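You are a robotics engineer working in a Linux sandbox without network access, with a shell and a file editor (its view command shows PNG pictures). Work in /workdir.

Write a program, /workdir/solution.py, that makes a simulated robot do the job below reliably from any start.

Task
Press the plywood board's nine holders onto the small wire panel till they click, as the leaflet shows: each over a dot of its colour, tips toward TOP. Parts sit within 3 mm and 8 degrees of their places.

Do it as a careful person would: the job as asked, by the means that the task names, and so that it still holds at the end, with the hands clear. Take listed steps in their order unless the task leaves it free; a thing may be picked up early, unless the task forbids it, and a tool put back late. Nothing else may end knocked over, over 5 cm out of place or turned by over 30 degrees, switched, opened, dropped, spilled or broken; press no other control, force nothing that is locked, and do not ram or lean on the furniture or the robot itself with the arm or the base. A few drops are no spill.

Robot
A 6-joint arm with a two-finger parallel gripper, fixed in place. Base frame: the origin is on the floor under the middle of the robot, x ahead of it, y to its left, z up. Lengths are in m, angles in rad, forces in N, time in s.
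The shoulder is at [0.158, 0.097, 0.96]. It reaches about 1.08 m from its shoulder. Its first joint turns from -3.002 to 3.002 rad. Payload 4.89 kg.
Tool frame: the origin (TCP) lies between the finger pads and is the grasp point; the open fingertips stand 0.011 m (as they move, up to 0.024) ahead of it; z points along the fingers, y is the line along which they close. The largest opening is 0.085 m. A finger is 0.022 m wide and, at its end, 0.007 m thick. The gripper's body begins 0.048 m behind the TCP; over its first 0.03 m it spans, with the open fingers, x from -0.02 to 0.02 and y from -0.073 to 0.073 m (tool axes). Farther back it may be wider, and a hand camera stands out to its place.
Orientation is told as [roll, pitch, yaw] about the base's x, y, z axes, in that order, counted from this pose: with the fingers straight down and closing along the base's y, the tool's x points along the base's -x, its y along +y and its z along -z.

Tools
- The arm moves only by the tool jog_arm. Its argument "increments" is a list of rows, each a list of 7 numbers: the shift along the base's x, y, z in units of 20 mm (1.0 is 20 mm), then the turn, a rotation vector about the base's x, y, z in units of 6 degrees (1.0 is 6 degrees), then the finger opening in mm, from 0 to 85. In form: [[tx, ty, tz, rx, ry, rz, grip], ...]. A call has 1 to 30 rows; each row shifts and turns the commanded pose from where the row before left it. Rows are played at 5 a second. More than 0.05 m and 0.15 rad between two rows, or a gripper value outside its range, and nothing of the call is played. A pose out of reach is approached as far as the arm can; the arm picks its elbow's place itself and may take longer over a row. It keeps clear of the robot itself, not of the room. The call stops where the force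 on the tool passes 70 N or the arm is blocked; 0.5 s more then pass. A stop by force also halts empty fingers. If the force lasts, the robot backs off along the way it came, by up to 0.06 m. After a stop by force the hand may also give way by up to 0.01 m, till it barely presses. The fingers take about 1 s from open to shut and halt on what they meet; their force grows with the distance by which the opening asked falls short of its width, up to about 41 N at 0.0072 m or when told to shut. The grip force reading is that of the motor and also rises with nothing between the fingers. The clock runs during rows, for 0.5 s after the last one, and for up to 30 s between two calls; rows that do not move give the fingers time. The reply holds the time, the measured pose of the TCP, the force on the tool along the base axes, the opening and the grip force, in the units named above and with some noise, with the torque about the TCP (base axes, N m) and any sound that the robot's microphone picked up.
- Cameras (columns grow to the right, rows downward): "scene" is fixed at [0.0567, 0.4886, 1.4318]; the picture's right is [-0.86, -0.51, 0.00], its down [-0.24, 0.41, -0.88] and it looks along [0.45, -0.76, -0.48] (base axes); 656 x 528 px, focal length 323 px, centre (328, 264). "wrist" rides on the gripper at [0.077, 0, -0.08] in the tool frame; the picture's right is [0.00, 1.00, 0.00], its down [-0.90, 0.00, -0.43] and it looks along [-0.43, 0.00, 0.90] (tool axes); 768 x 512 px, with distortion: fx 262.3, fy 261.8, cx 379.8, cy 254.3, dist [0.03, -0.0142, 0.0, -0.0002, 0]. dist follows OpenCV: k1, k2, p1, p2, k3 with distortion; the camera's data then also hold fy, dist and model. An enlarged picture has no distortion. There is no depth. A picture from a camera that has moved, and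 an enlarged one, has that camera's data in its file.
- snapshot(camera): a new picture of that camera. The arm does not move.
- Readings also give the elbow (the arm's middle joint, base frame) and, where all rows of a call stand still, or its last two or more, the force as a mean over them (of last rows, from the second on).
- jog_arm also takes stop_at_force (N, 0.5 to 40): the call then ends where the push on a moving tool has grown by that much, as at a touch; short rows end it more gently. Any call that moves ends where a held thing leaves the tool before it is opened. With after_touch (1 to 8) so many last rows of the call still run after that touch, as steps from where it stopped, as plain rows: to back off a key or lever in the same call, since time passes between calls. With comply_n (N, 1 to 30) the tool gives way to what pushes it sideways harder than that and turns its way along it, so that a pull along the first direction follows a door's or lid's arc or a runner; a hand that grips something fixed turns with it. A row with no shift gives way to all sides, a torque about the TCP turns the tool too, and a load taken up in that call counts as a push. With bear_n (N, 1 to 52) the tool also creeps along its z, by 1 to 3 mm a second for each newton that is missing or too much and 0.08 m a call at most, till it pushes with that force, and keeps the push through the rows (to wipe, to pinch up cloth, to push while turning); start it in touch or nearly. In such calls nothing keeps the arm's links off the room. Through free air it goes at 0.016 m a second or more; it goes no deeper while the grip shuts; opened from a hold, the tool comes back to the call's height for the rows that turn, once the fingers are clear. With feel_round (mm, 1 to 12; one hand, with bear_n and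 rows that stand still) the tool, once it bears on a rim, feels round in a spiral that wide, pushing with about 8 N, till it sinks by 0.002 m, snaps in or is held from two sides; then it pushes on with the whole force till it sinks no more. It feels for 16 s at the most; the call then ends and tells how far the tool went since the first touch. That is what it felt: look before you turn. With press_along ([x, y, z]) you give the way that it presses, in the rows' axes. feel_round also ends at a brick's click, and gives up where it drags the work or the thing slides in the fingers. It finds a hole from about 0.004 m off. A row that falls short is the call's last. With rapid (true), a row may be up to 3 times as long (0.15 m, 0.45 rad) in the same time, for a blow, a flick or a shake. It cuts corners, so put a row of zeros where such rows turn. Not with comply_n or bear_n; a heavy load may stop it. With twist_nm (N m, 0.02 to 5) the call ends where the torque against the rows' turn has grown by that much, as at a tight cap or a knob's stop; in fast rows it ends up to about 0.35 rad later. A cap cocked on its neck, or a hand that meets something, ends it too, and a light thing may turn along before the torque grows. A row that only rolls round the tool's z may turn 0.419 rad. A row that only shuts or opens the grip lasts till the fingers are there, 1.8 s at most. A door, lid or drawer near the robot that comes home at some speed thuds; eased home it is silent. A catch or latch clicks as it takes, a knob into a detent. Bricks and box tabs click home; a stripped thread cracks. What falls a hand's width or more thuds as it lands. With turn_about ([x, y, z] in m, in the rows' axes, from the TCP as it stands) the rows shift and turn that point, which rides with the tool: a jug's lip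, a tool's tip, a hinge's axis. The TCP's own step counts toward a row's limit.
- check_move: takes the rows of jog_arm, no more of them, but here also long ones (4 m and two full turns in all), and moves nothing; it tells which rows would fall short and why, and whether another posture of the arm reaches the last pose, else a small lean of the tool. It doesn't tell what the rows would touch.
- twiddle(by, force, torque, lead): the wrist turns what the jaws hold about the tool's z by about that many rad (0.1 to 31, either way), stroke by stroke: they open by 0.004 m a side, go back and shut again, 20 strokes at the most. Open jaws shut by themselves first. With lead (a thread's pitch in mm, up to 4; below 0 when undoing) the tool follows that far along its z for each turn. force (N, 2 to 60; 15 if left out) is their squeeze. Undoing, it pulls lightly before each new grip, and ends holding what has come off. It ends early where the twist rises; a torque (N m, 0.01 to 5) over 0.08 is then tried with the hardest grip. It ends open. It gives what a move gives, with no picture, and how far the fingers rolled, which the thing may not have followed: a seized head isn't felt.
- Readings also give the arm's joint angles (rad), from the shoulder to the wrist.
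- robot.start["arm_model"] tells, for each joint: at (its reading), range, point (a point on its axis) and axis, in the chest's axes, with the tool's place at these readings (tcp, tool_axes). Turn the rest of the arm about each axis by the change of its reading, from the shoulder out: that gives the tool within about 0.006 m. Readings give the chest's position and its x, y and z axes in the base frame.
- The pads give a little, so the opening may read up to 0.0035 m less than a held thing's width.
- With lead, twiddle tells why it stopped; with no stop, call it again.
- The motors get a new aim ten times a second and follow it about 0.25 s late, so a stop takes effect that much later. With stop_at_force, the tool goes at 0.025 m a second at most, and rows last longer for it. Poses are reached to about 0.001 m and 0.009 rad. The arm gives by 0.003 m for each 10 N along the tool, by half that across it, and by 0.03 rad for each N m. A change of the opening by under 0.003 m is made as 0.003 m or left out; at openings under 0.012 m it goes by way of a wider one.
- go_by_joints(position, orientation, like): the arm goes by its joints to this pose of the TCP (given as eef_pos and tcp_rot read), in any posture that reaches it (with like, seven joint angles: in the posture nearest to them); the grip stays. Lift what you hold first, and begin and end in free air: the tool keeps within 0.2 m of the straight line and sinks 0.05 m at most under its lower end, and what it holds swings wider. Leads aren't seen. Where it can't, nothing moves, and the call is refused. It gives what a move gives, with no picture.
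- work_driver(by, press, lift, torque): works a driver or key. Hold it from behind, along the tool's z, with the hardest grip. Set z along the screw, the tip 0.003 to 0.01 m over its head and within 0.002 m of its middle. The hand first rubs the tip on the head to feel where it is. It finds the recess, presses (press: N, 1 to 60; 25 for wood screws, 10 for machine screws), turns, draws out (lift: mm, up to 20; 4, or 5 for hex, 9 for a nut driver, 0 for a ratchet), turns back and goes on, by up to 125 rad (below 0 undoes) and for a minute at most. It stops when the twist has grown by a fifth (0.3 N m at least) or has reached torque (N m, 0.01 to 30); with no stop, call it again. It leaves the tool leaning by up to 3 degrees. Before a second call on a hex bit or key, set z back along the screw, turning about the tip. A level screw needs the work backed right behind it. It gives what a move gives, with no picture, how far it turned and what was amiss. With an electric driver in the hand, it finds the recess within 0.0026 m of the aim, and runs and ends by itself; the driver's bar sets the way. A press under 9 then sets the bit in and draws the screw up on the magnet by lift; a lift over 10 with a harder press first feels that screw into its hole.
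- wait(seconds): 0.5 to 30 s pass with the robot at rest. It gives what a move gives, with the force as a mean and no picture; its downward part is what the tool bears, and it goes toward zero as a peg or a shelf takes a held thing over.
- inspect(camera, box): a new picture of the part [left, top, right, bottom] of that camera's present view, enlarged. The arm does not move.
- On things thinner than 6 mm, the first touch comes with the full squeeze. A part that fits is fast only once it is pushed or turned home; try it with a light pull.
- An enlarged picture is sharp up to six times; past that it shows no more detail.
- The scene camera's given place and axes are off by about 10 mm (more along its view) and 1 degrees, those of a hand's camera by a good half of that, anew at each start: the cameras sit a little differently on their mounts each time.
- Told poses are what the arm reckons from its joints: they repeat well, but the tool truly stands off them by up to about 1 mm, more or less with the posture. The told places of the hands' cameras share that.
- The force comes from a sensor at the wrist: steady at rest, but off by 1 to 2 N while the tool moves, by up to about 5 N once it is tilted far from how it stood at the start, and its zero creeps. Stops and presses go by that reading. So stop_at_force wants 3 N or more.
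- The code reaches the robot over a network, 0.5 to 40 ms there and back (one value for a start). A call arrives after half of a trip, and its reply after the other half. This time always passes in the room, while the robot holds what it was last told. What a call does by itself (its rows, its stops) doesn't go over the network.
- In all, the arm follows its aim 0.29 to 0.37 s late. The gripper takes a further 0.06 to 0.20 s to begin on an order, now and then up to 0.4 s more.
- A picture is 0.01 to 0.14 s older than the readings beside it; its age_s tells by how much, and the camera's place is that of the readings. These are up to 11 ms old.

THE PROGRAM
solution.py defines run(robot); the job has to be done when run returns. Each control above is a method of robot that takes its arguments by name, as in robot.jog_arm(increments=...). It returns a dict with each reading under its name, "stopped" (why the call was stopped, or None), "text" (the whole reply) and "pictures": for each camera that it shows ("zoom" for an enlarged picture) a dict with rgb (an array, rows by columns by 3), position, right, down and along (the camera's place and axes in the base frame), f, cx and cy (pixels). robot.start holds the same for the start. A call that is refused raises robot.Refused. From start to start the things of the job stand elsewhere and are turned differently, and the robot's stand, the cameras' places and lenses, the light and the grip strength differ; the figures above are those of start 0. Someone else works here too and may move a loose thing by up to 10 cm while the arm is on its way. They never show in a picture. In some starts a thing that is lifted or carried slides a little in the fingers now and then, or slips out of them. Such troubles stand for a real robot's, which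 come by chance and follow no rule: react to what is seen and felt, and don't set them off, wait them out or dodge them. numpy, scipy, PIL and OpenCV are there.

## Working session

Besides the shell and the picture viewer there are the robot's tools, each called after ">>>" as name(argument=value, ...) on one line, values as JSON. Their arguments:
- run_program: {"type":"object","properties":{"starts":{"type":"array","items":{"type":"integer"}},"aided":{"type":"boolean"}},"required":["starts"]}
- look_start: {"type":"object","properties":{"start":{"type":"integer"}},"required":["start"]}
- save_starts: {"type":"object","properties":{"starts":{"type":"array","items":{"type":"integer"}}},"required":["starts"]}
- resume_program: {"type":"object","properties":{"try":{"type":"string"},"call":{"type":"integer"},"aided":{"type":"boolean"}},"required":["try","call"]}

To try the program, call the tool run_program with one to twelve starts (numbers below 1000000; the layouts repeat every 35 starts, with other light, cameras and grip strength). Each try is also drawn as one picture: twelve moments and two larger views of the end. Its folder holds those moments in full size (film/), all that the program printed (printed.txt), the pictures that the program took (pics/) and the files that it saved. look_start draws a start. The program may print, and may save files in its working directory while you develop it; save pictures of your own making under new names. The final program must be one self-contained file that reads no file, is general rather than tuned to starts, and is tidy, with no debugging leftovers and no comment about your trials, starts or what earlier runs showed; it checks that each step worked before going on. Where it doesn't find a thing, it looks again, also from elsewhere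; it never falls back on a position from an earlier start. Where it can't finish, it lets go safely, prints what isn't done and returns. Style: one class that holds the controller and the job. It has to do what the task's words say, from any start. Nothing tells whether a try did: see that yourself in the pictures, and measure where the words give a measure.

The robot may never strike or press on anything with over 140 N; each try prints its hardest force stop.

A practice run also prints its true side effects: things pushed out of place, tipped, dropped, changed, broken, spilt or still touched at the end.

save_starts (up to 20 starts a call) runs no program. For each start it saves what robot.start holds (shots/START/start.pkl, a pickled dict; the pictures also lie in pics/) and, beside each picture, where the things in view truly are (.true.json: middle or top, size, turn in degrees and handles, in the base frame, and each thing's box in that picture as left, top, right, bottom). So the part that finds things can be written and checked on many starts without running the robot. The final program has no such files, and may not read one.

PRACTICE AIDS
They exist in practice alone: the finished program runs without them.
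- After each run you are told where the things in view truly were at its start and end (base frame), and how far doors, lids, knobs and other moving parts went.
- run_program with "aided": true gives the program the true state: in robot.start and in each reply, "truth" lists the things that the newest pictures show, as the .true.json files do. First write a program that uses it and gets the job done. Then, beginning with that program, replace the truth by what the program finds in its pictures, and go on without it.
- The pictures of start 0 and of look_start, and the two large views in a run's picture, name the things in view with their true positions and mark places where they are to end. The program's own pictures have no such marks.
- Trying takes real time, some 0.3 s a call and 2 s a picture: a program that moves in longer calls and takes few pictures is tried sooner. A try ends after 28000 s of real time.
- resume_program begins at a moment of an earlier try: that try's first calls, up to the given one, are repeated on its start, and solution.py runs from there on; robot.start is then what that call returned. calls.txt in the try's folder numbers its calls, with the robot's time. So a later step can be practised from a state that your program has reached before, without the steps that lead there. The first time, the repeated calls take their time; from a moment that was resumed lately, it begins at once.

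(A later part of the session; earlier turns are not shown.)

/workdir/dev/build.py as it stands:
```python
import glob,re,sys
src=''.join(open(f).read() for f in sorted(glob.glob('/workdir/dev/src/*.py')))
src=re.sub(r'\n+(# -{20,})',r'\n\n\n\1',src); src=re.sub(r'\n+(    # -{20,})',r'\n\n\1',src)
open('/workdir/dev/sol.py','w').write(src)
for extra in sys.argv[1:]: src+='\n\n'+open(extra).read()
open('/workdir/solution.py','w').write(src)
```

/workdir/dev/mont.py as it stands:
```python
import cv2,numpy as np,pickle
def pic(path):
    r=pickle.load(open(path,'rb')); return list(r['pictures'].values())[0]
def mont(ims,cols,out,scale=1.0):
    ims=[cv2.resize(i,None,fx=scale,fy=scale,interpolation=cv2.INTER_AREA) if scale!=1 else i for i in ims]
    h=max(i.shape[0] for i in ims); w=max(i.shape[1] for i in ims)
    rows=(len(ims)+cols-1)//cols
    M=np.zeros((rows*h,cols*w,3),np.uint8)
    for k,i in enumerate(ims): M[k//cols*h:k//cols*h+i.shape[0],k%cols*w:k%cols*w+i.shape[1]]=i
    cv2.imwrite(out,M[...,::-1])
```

View /workdir/v/a.png

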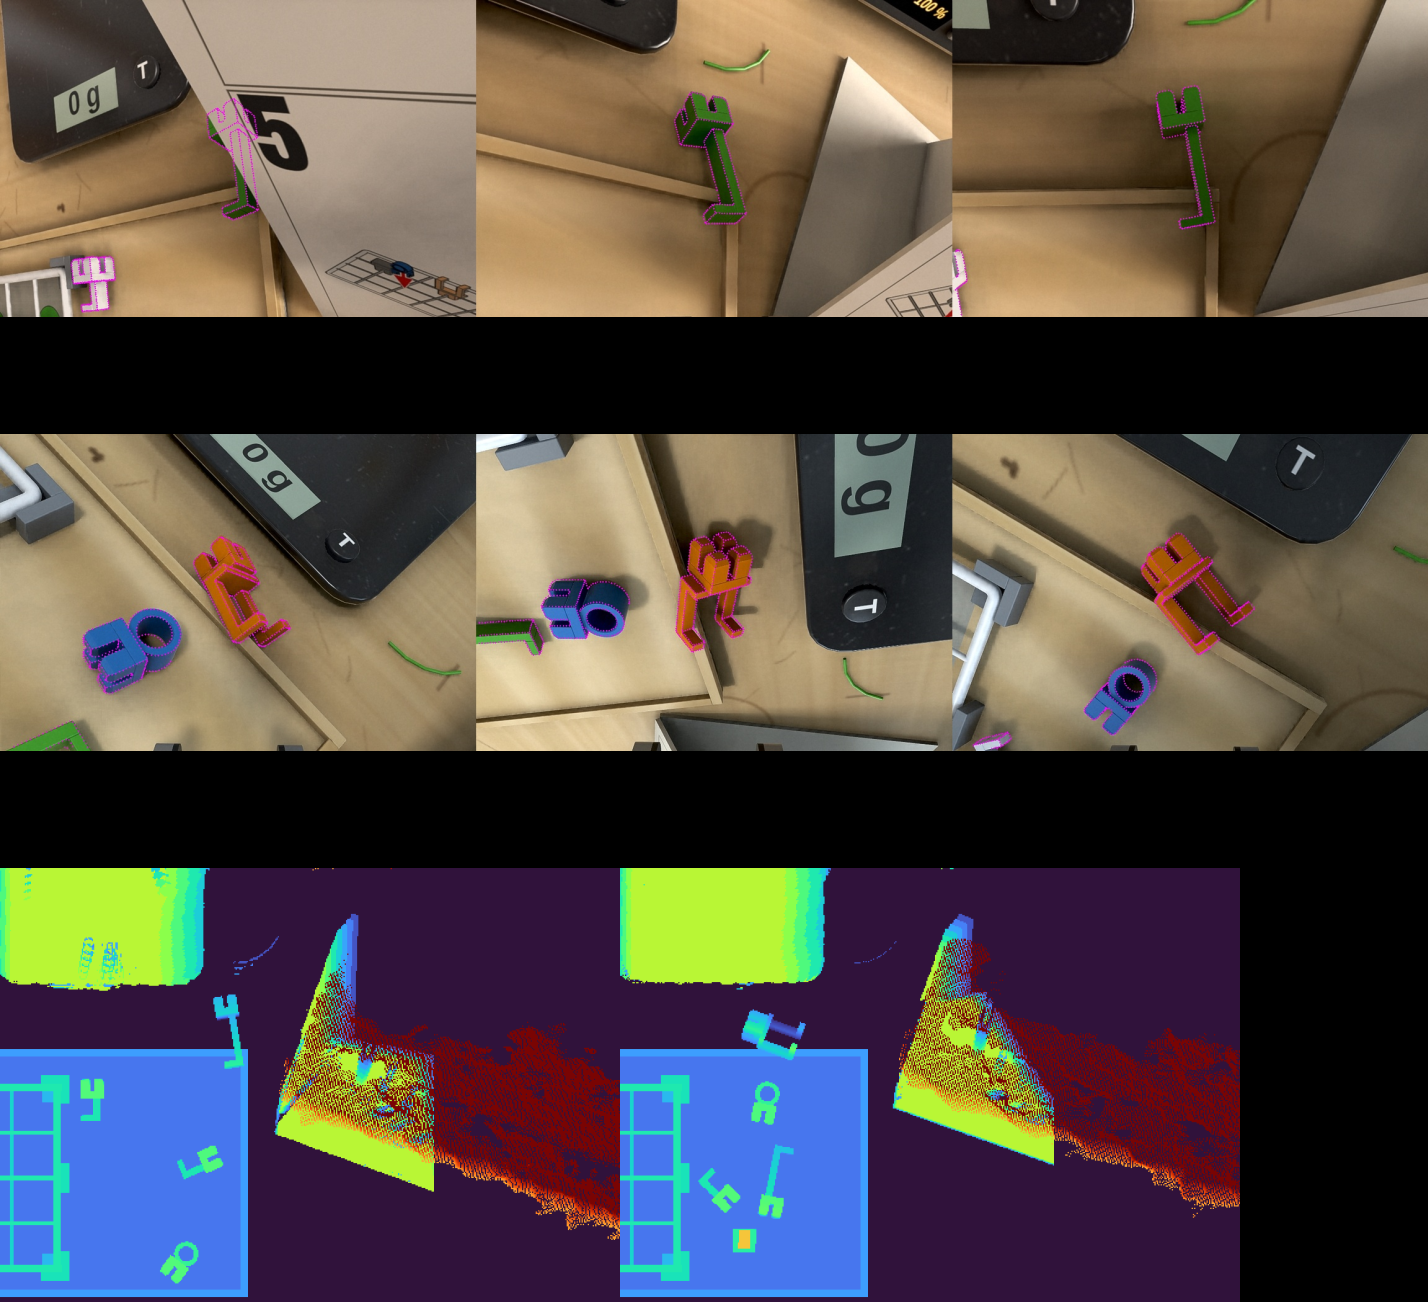

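```bash
cd /workdir; python3 dev/build.py; md5sum solution.py dev/final_v1.py; wc -l dev/src/*.py
```

```text
9800b82df14f7dc780c2c9595d12e90a  solution.py
9800b82df14f7dc780c2c9595d12e90a  dev/final_v1.py
   142 dev/src/10_geometry.py
   113 dev/src/20_shapes.py
   142 dev/src/30_hand.py
   112 dev/src/40_pictures.py
   453 dev/src/50_seeing.py
    73 dev/src/60_grips.py
   357 dev/src/70_control.py
   223 dev/src/75_plan.py
   250 dev/src/80_actions.py
   178 dev/src/90_job.py
  2043 total
```

```bash
cd /workdir; cat dev/src/75_plan.py
```

```text
    # ------------------------------------------------------------ choosing grips and places

    def entry(self, poses, widths, openings, terrain):
        """How freely the open hand comes to each pose along its axis, shuts and rises: 0 (not at all) to 3."""
        widths, openings = (np.broadcast_to(values, len(poses)) for values in (widths, openings))
        grade = np.full(len(poses), 3)
        checks = [(poses, openings), (poses, widths), (shifted(poses, HOVER * UP), widths)]
        checks += [(backed_off(poses, back), openings) for back in (5 * MM, 12 * MM, 22 * MM, HOVER)]
        for trial, opening in checks:
            for left in np.array_split(np.flatnonzero(grade), np.count_nonzero(grade) // 250 + 1):
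                grade[left] = np.minimum(grade[left], self.clearance(trial[left], opening[left], terrain))
        return grade

    def seat_poses(self, step):
        """The poses in which a step's holder may sit on its crossing."""
        turns = [0.0, np.pi] if holder_shape(LEAFLET[step][0]).symmetric else [0.0]
        return self.board @ frame(DOTS[step] + SEAT_HEIGHT * UP) @ spin(np.array(turns))

    def set_down_pose(self, holder, rest, grip, width, terrain):
        """A roomy place on the plywood to put the holder down in a resting pose, or None."""
        spots, room = free_spots(terrain)
        upright = rest[2, 2] > 0.9
        here, robot = apply(inverse(self.board), np.array([holder.pose[:3, 3], self.arm.shoulder]))
        way = np.linalg.norm((spots - here)[:, :2], axis=1)
        cost = (way / 0.2 - np.minimum(room, 45 * MM) / (12 * MM) + np.linalg.norm(spots - robot, axis=1) / 0.25
                + np.maximum(SAFE_FRONT - spots[:, 1], 0) / (30 * MM)
                + 2 * sum(np.linalg.norm(spots - spot, axis=1) < 35 * MM for spot in self.poor_spots))
        cost += 3 * ~posture(self.arm, self.board @ frame(spots + 0.08 * UP, HAND_DOWN))[0]
        needed = 20 * MM if upright else holder.shape.height / 2 + 6 * MM
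        chosen = [k for k in np.argsort(cost) if room[k] > needed][:40]
        if not chosen:
            return None
        swings = np.arange(-165, 181, 15) * DEG if upright else np.arange(-30, 31, 15) * DEG
        index, swing = grid(chosen, swings).T
        index = index.astype(int)
        toward_robot = np.arctan2(*(robot - spots[index]).T[1::-1])
        centred = shifted(rest, -middle_of(holder.shape, rest) * [1, 1, 0])
        places = self.board @ frame(spots[index]) @ spin(toward_robot + swing) @ centred
        grade = self.entry(places @ grip, width, width + FINGER_ROOM, terrain)
        effort = np.linalg.norm(posture(self.arm, places @ grip)[1] - posture(self.arm, holder.pose @ grip)[1], axis=1)
        cost = np.where(grade >= 2, cost[index] + 0.2 * effort + (3 - grade) + (0 if upright else abs(swing)), np.inf)
        return places[cost.argmin()] if np.isfinite(cost.min()) else None

    def purposes(self, holder, step, terrain):
        """What can be done with the holder: for each purpose its kind, its resting pose and every grip's cost."""
        table = grip_table(holder.colour)
        options = [("park", None, np.full(len(table.poses), 6.0 + 3 * len(self.poor_spots)))]
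        for k, rest in enumerate(holder.shape.rests):
            placed = rest @ table.poses
            fits = (lean(placed) < 61 * DEG) & (hand_height(placed, table.widths + FINGER_ROOM) > 0)
            cost = 1.0 if k == 0 else 3.2 + 3 * len(self.poor_spots) + (rest[2, 2] > 0.15)
            options.append(("move", rest, np.where(fits, cost + 0.3 * (lean(placed) / (45 * DEG)) ** 2, np.inf)))
        if step is not None:
            aside = np.linalg.norm(table.poses[:, :2, 3], axis=1)
            straight = np.flatnonzero((lean(table.poses) < 11 * DEG) & (aside < 5 * MM) & (table.marks > 0.45))
            widths, cost = table.widths[straight], np.full(len(table.poses), np.inf)
            grade = np.max([self.entry(seat @ table.poses[straight], widths, widths + FINGER_ROOM, terrain)
                            for seat in self.seat_poses(step)], axis=0)
            tip_height = table.poses[straight, 2, 3] - tip_reach(widths)
            cost[straight] = np.where(grade >= 2, 3 * lean(table.poses[straight]) + aside[straight] / (12 * MM)
                                      + tip_height / (40 * MM) + 0.3 * (3 - grade) - 1.5, np.inf)
            options.append(("seat", None, cost))
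        return options

    def plan(self, holder, step, terrain):
        """The best next move for a holder: onto the step's crossing, else upright, laid handily or anyhow."""
        table = grip_table(holder.colour)
        picks = holder.pose @ table.poses
        usable = np.flatnonzero(lean(picks) < 61 * DEG)
        tips = apply(inverse(self.board) @ picks[usable], on_both_fingers(TIP_POINTS, table.widths[usable] + 4 * MM))
        usable = usable[headroom(terrain.fingers[0], tips).min(1) > 0]
        usable = usable[posture(self.arm, picks[usable])[0]]
        picks, grips, widths, marks = picks[usable], table.poses[usable], table.widths[usable], table.marks[usable]
        options = self.purposes(holder, step, terrain)
        costs = np.array([cost[usable] for _, _, cost in options])
        purpose = costs.argmin(0)
        cost = costs.min(0) + 2 * (1 - marks) + 25 * np.maximum(0.15 - marks, 0) + 0.3 * (lean(picks) / (45 * DEG)) ** 2
        for poor in self.poor_grips:
            cost += 0.8 * (abs(apply(picks, TIP_POINTS) - apply(poor, TIP_POINTS)).max((1, 2)) < 6 * MM)
        entries, tried = [], set()
        for batch in np.array_split(np.argsort(cost), len(cost) // 400 + 1):
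            for room, penalty in ((FINGER_ROOM, 0.0), (4.5 * MM, 0.4)):
                grade = self.entry(picks[batch], widths[batch], widths[batch] + room, terrain)
                entries += [(cost[k] + penalty + (0, 1.2, 0.3, 0)[g], k, room) for k, g in zip(batch, grade) if g]
            limit = cost[batch[-1]] if len(batch) and cost[batch[-1]] < cost.max() else np.inf
            for total, k, room in sorted(entry for entry in entries if entry[0] <= limit):
                kind, rest, _ = options[purpose[k]]
                attitude = (purpose[k], *np.round(grips[k, :3, :3], 2).ravel())
                if attitude in tried or (len(tried) > 25 and kind != "park"):
                    continue
                tried.add(attitude)
                move = Record(kind=kind, holder=holder, grip=grips[k], width=widths[k], opening=widths[k] + room,
                              cost=total, mark=marks[k], place=None)
                if kind == "seat":
                    seats = self.seat_poses(step)
                    grade = self.entry(seats @ move.grip, move.width, move.width + FINGER_ROOM, terrain)
                    move.place = seats[np.argmax(grade - abs(posture(self.arm, seats @ move.grip)[1][:, 3]) / 10)]
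                elif kind == "move":
                    move.place = self.set_down_pose(holder, rest, move.grip, move.width, terrain)
                if kind == "park" or move.place is not None:
                    return move
        return None

    def pointing_at(self, tips, tilt, roll):
        """Tool poses with the shut fingertips at some places, rolled and leaning away from the robot."""
        outward = unit((tips - self.arm.shoulder) * [1, 1, 0])
        axes = turn(tilt[:, None] * np.cross(outward, UP)) @ self.board[:3, :3] @ turn(np.outer(roll, UP)) @ HAND_DOWN
        return backed_off(frame(tips, axes), tip_reach(0.0))

    def fingertip_poses(self, points, terrain):
        """Tool poses with the shut fingertips on the highest of some points of the board's frame, best first."""
        top = points[points[:, 2] > points[:, 2].max() - 1.5 * MM].mean(0)
        x, y, roll, tilt = grid(*[np.arange(-6, 7, 3) * MM] * 2, np.arange(0, 360, 30) * DEG, [0, 15 * DEG, 30 * DEG]).T
        tips = np.stack([top[0] + x, top[1] + y, np.full_like(x, points[:, 2].max())], -1)
        tools = self.pointing_at(apply(self.board, tips), tilt, roll)
        cost = np.hypot(x, y) / (6 * MM) + tilt / (15 * DEG) + abs(posture(self.arm, tools)[1][:, 3]) / 10
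        cost += sum(abs(tools - poor).max((1, 2)) < 0.01 for poor in self.poor_grips)
        cost[self.entry(shifted(tools, -2 * MM * UP), 0.0, 0.0, terrain) < 2] = np.inf
        return tools[np.argsort(cost)[:min(60, np.isfinite(cost).sum())]]

    def untried_ways(self, holder):
        """Level directions in the board's frame, less those in which the holder has lately failed to move."""
        directions = turn(np.outer(np.arange(24) * 15 * DEG, UP))[:, 0]
        for pose, tried in self.poor_ways[-4:]:
            if np.linalg.norm(middle_of(holder.shape, pose) - middle_of(holder.shape, holder.pose)) < 6 * MM:
                directions = directions[directions @ self.board[:3, :3].T @ tried < 0.82]
        return directions

    def sliding_ways(self, holder, points, terrain):
        """Ways along which a holder's points can slide toward more room, best first; then mere nudges."""
        room = ndimage.distance_transform_edt(terrain.bare.heights < points[:, 2].min() + 6 * MM) * terrain.bare.cell
        room = Record(heights=-room, origin=terrain.bare.origin, cell=terrain.bare.cell)
        outward = unit((holder.pose[:3, 3] - self.arm.shoulder) * [1, 1, 0])
        directions, ways = self.untried_ways(holder), []
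        for way in directions:
            path = points + np.arange(34)[:, None, None] * 3 * MM * way
            caught = (headroom(terrain.bare, path) < -1.5 * MM).mean(1)
            free = np.cumprod((caught <= caught[0] + 0.004) & (path[..., 1].min(1) > DESK_FRONT)).sum()
            for k in range(3, free, 3):
                gain = np.minimum(headroom(room, path[k] * [1, 1, 0]), 25 * MM).mean()
                loss = 0.02 * k * 3 * MM * (1 + 4 * dot(self.board[:3, :3] @ way, outward))
                ways.append((gain - loss, k * 3 * MM * way))
        chosen = []
        for _, way in sorted(ways, key=lambda item: -item[0]):
            if all(np.linalg.norm(way - other) > 14 * MM for other in chosen):
                chosen.append(way)
        nudges = 12 * MM * self.chance.permutation(directions)[:3]
        return chosen + [way for way in nudges if points[:, 1].min() + way[1] > DESK_FRONT]

    def plan_drag(self, holder, step):
        """A fingertip pose on top of a holder, and a way to slide it to where it is easier to grip."""
        terrain = self.terrain(holder)
        points = apply(inverse(self.board) @ holder.pose, holder.shape.surface[::7])
        tools, moves = self.fingertip_poses(points, terrain), []
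        for way in self.sliding_ways(holder, points, terrain):
            way, clear = self.board[:3, :3] @ way, tools
            for share in np.linspace(0.1, 1, 10):
                clear = clear[self.clearance(shifted(clear, share * way - 2 * MM * UP), 0.0, terrain) >= 2]
            if len(clear):
                after = self.plan(Record(**{**vars(holder), "pose": shifted(holder.pose, way)}), step, terrain)
                moves.append(Record(kind="drag", holder=holder, tool=clear[0], way=way,
                                    cost=3.7 + np.linalg.norm(way) / 0.1 + (after.cost if after else 10.0)))
            if len(moves) >= 4 and (len(moves) >= 20 or min(move.cost for move in moves) < 9.0):
                break
        return min(moves, key=lambda move: move.cost, default=None)

    def plan_push(self, holder):
        """A fingertip pose beside the upper part of a holder, and a way to push it out of a cell of the panel."""
        terrain, moves = self.terrain(holder), []
        points = apply(inverse(self.board) @ holder.pose, holder.shape.surface[::7])
        top, fitted = points[:, 2].max(), DOTS[list(self.seated)]
        upper = points[points[:, 2] > top - 5 * MM].mean(0)
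        back, aside, depth, roll, tilt = grid(np.arange(12, 34, 3) * MM, np.array([-4, 0, 4]) * MM,
                                              np.array([4, 7, 10]) * MM, np.arange(4) * np.pi / 2, [0, 12 * DEG]).T
        for way in self.untried_ways(holder):
            tips = upper * [1, 1, 0] + np.stack([-back, aside, top - depth], -1) @ [way, np.cross(UP, way), UP]
            tools = self.pointing_at(apply(self.board, tips), tilt, roll + np.arctan2(way[1], way[0]))
            stroke = 25 * MM * (way + 0.2 * UP)
            gaps = np.linalg.norm((fitted - points.mean(0) - stroke)[:, :2], axis=1)
            cost = (back + abs(aside) - depth) / (10 * MM) + tilt / (12 * DEG) + self.chance.random()
            cost += 5 * np.exp(-(gaps / (30 * MM)) ** 2).sum()
            left = np.flatnonzero(self.entry(tools, 0.0, 0.0, self.relief) >= 2)
            for share in np.linspace(0.2, 1, 5):
                part = self.board[:3, :3] @ stroke * share
                left = left[self.clearance(shifted(tools[left], part), 0.0, terrain) > 0]
                if share > 0.5 and len(left):
                    k = left[cost[left].argmin()]
                    moves.append(Record(kind="push", holder=holder, tool=tools[k], way=part, cost=cost[k] - 3 * share))
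        return min(moves, key=lambda move: move.cost, default=None)

    def way_out(self):
        """Tool poses that thread the held holder out of the panel and raise it a little; none if it lies apart.

        The way is two short moves and a lift, found by keeping the best of ever narrower random trials.
        """
        holder, to_board = self.held, inverse(self.board)
        start, grip = to_board @ self.pose @ holder.in_hand, inverse(holder.in_hand)
        centre = middle_of(holder.shape, start)
        fitted = [apply(to_board @ other.pose, other.shape.edges) for other in self.seated.values()]
        rods = np.vstack([RODS, *(np.pad(points, ((0, 0), (0, 1))) for points in fitted)])
        reach = np.linalg.norm(rods[:, None, :2] - apply(start, holder.shape.probes)[:, :2], axis=2).min(1)
        if reach.min() > 6 * MM:
            return []
        rods, share = rods[reach < 14 * MM], np.arange(1, 7)[:, None] / 6
        longest = np.repeat([10 * MM, 30 * DEG], 3)
        best = np.zeros((1, 2, 6))
        for round_ in range(12):
            trials = best[self.chance.integers(len(best), size=200)]
            trials = np.concatenate([best, trials + 0.35 * 0.85 ** round_ * self.chance.normal(size=trials.shape)])
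            trials /= np.maximum(np.linalg.norm(trials, axis=2, keepdims=True), 1)
            first, second = np.split(trials * longest, 2, axis=1)
            lift = np.maximum(TEST_LIFT - (first + second)[..., 2:3], 5 * MM) * np.r_[UP, 0, 0, 0]
            steps = np.hstack([first * share, first + second * share, first + second + lift * share])
            poses = nudged(start, centre, steps)
            gap = np.stack([gap_to_rods(holder.shape, pose, rods) for pose in np.swapaxes(poses, 0, 1)], 1)
            gap = np.minimum(gap, apply(poses, holder.shape.corners)[..., 2].min(-1) + MM)
            tight = np.maximum(1.2 - gap / MM, 0) ** 2
            tools = self.board @ poses @ grip
            cost = 0.3 * tight.max(1) + tight.mean(1) + 0.1 * np.linalg.norm(trials, axis=2).sum(1)
            cost += 10 * sum(self.clearance(tools[:, k], holder.width, spare=0.0) == 0 for k in (5, 11))
            best = trials[np.argsort(cost)[:12]]
        return list(tools[cost.argmin()])
```

```bash
cd /workdir; cat dev/src/90_job.py; cat dev/load.py
```

```text
    # ------------------------------------------------------------ the job

    def park(self):
        """Put the held holder down on the plywood, in whatever way its grip allows."""
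        holder = self.held
        holder.pose, grip = self.pose @ holder.in_hand, inverse(holder.in_hand)
        try:
            for rest in holder.shape.rests:
                place = self.set_down_pose(holder, rest, grip, holder.width, self.relief)
                if place is not None:
                    return self.put_down(place)
        except Setback as setback:
            print(setback)
        if self.held:
            self.put_down_by_touch()

    def put_down_by_touch(self):
        """Lower the held holder over the roomiest spot till something touches, and let go."""
        spots, room = free_spots(self.relief)
        spots = apply(self.board, spots[np.argsort(-room)[:60]])
        overhead = np.array([frame(spot + 0.11 * UP) @ spin(roll) @ frame(axes=HAND_DOWN)
                             for spot in spots for roll in np.arange(4) * np.pi / 2])
        goals = overhead[self.clearance(shifted(overhead, -0.07 * UP), self.held.width) > 0]
        if len(goals):
            self.travel(goals[0])
        self.feel_to(np.r_[self.pose[:2, 3], self.board[2, 3]], 3.0)
        holder = self.let_go()
        self.unsure.append(np.r_[holder.pose[:2, 3], self.board[2, 3] + 10 * MM])

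    def strays(self):
        """The loose holders that lie on the panel."""
        places = [apply(inverse(self.board) @ holder.pose, holder.shape.middle[None])[0] for holder in self.loose]
        return [holder for holder, place in zip(self.loose, places) if (abs(place[:2]) < [0.15, 0.075]).all()]

    def wanted(self, step):
        """The holders to deal with for a step: any that lie on the panel, else those of its colour."""
        return self.strays() or [holder for holder in self.loose if holder.colour == LEAFLET[step][0]]

    def choose_move(self, step):
        """A move for a wanted holder; if none is easy, one that makes room for it."""
        wanted = [(holder, step if holder.colour == LEAFLET[step][0] else None) for holder in self.wanted(step)]
        moves = [self.plan(holder, aim, self.terrain(holder)) for holder, aim in wanted]
        if not any(moves) and len(self.poor_ways) % 3 < 2:
            moves += [self.plan_push(holder) for holder in self.strays()]
        easy = 11.0 if self.strays() else 6.0  # a holder hardly slides on the wires
        if all(move is None or move.cost > easy for move in moves):
            for holder, aim in wanted:
                moves.append(self.plan_drag(holder, aim))
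                for other in self.loose:
                    if other is not holder and distance_to(other, middle_of(holder.shape, holder.pose)) < 60 * MM:
                        after = self.plan(holder, aim, self.terrain(holder, other))
                        move = after and self.plan(other, None, self.terrain(other))
                        if move:
                            move.cost += after.cost
                            moves.append(move)
        return min(filter(None, moves), key=lambda move: move.cost, default=None)

    def look_for_lost(self):
        """Look where a holder may have gone; while one is missing, from other sides too, and then everywhere."""
        while self.unsure:
            place = self.unsure.pop()
            self.look_closely(place)
            if len(self.neighbours()) < len(LEAFLET):
                self.look_closely(place)
            if len(self.neighbours()) < len(LEAFLET) and not self.unsure:
                self.survey()

    def next_move(self, step):
        """Choose a move, having looked closely at the holder that it is for."""
        colour = LEAFLET[step][0]
        for _ in range(6):
            if not self.wanted(step):
                self.survey()
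            move, wanted = self.choose_move(step), self.wanted(step)
            self.vain_searches = 0 if wanted else self.vain_searches + 1
            if not wanted:
                raise Setback(f"no {NAMES[colour]} is to be seen")
            places = [middle_of(holder.shape, holder.pose) for holder in ([move.holder] if move else wanted)]
            unseen = [place for place in places if all(np.linalg.norm(place - old) > 30 * MM for old in self.looked)]
            if move and not unseen:
                return move
            if not unseen:
                break
            self.look_closely(unseen[0])
        raise Setback(f"there is no way to grip the {NAMES[colour]}")

    def advance(self, step):
        """Make one move toward getting a step done."""
        if self.held:
            return self.park()
        self.looked = []
        self.look_for_lost()
        if self.pops and not self.strays():
            return self.mend_pops()
        self.attempt(self.press_in_place, step)
        if step in self.seated:
            return
        move = self.next_move(step)
        if move.kind == "drag":
            return self.drag(move)
        if move.kind == "push":
            return self.push(move)
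        self.pick_up(move)
        if move.kind == "seat":
            return self.press_home(move.place, step)
        if move.kind == "park":
            return self.park()
        self.put_down(move.place)
        if move.place[2, 2] < 0.9:
            self.poor_spots.append(apply(inverse(self.board), move.place[None, :3, 3])[0])

    def attempt(self, action, *arguments):
        """Do something; say so if it goes wrong, or if its pictures show too little to compute with."""
        try:
            action(*arguments)
        except (Setback, self.robot.Refused, ValueError, IndexError, cv2.error) as trouble:
            print(f"Setback: {trouble}")

    def open_steps(self):
        return [step for step in range(len(LEAFLET)) if step not in self.seated]

    def work_on(self, step):
        """Make moves toward a step for as long as it is the leaflet's first open one, within reason."""
        self.poor_spots, self.poor_grips, self.poor_ways = [], [], []
        for _ in range(20):
            if self.open_steps()[:1] == [step] and self.vain_searches < 5:
                self.attempt(self.advance, step)

    def check_again(self, step):
        """Look at a fitted holder once more."""
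        self.go_to_view(self.on_board(*DOTS[step]), self.board[:3, :3] @ [0, -0.05, 0.2], raised=14 * DEG)
        self.check_seat(step)

    def press_again(self, step):
        """Press once more on a fitted holder, if it still stands straight on its crossing."""
        self.check_again(step)
        self.press_on_top(self.seated[step])
        self.check_seat(step)

    def mend_pops(self):
        """See to the fitted holders near which something was heard to pop out."""
        pops, self.pops = np.reshape(self.pops, (-1, 3)), []
        for step, holder in sorted(self.seated.items()):
            if (np.linalg.norm((pops - holder.pose[:3, 3])[:, :2], axis=1) < 70 * MM).any():
                self.attempt(self.press_again, step)

    def stand_clear(self):
        """End with nothing in the hand and the hand above everything."""
        if self.held:
            self.attempt(self.park)
        if self.held:
            self.feel_to(np.r_[self.pose[:2, 3], self.board[2, 3]], 3.0)
            self.let_go()
        if self.board is not None:
            self.slide(max(self.board[2, 3] + 0.15 - self.pose[2, 3], 0.0) * UP)

    def do_job(self):
        for _ in range(3):
            if self.wood is None:
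                self.attempt(self.learn_desk)
        rounds = Counter()
        while self.wood is not None and self.open_steps() and rounds[self.open_steps()[0]] < 3:
            step = self.open_steps()[0]
            rounds[step] += 1
            self.work_on(step)
            if not self.open_steps():
                self.mend_pops()
            if not self.open_steps():
                for step in range(len(LEAFLET)):
                    self.attempt(self.check_again, step)
        self.attempt(self.stand_clear)
        undone = ", ".join(f"{step + 1} ({NAMES[LEAFLET[step][0]]})" for step in self.open_steps())
        print(f"Not done: step {undone}." if undone else "All nine holders are pressed home.")


def run(robot):
    PanelFitter(robot).do_job()
import sys; sys.path.insert(0,'/workdir/dev')
from sol import *
from mont import *
import glob,time,pickle
def load(i):
    return pickle.load(open(sorted(glob.glob(f'/workdir/runs/*_start{i}/data.pkl'))[-1],'rb'))
COL={v:k for k,v in NAMES.items()}
np.set_printoptions(precision=2,suppress=True,linewidth=200)
def overlay(v,hs,board,size=240,others=()):
    im=v.rgb.copy()
    for h in hs:
        for u in project(v,visible_edges(h.shape,h.pose,v,board,others)[0])[0]: cv2.circle(im,tuple((u*16).astype(int)),12,(255,0,255) if h.colour!='orange' else (0,255,255),-1,shift=4)
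    if size is None: return im
    c=project(v,apply(hs[0].pose,hs[0].shape.middle[None])[0])[0]
    return cv2.getRectSubPix(im,(size,size),tuple(map(float,c)))
def offline(i):
    R=pickle.load(open('/tmp/fits0.pkl','rb'))+pickle.load(open('/tmp/fits6.pkl','rb'))
    D=load(i); f=PanelFitter.__new__(PanelFitter); f.arm=D['arm']; f.board=D['board']; f.seated={}; f.poor_spots=[]; f.held=None
    f.clutter=np.vstack(pickle.load(open(f'/tmp/clutter{i}.pkl','rb'))); f.loose=[Record(colour=c,shape=holder_shape(c),pose=p) for j,c,p in R if j==i]
    f.relief=f.terrain(); return f
def tell(f,m):
    if m is None: return 'NONE'
    if m.kind=='drag': return 'DRAG way %s c%.2f lean %d'%((m.way@f.board[:3,:3]*1e3).round(),m.cost,np.degrees(lean(m.tool)))
    if m.kind=='park': return 'PARK c%.2f m%.2f lean %d'%(m.cost,m.mark,np.degrees(lean(m.holder.pose@m.grip)))
    h=m.holder; kind='SEAT' if m.kind=='seat' else 'stand' if m.place[2,2]>.9 else 'lay'
    return '%s c%.2f m%.2f ax%s w%.0f o%.0f lean %d>%d'%(kind,m.cost,m.mark,'xyz'[abs(m.grip[:3,1]).argmax()],m.width*1e3,m.opening*1e3,np.degrees(lean(h.pose@m.grip)),np.degrees(lean(m.place@m.grip)))+(' tip%.1f'%((m.grip[2,3]-tip_reach(m.width))*1e3) if m.kind=='seat' else ' at%s'%(apply(inverse(f.board),m.place[None,:3,3])[0,:2]*1e3).astype(int))
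def unslim(d,board=None,wood=None):
    v=Record(rgb=cv2.imdecode(d['jpg'],1),**{k:d[k] for k in d if k!='jpg'})
    if board is not None: sort_pixels(v,board,wood)
    return v
def H(c,p): return Record(colour=c,shape=holder_shape(c),pose=p,score=1.5)
def state(run,k,before=False):
    D=pickle.load(open(f'/workdir/runs/{run}/k{k:03d}.pkl','rb')); S=D['before'] if before else D
    f=PanelFitter.__new__(PanelFitter); f.arm=Record(**S['arm']); f.board=S['board']; f.wood=S['wood']; f.pose=S['pose']
    f.seated={k:H(*v) for k,v in S['seated'].items()}; f.loose=[H(*v) for v in S['loose']]
    f.poor_spots=[]; f.poor_grips=[]; f.poor_ways=[]; f.vain_searches=0; f.chance=np.random.default_rng(0); f.unsure=[]; f.held=None; f.clutter=pickle.load(open(f'/workdir/runs/{run}/clutter.pkl','rb'))
    f.relief=f.terrain(); return f,D
def mm(f,p): return (apply(inverse(f.board),np.reshape(p,(1,3)))[0]*1e3).round(1)
```

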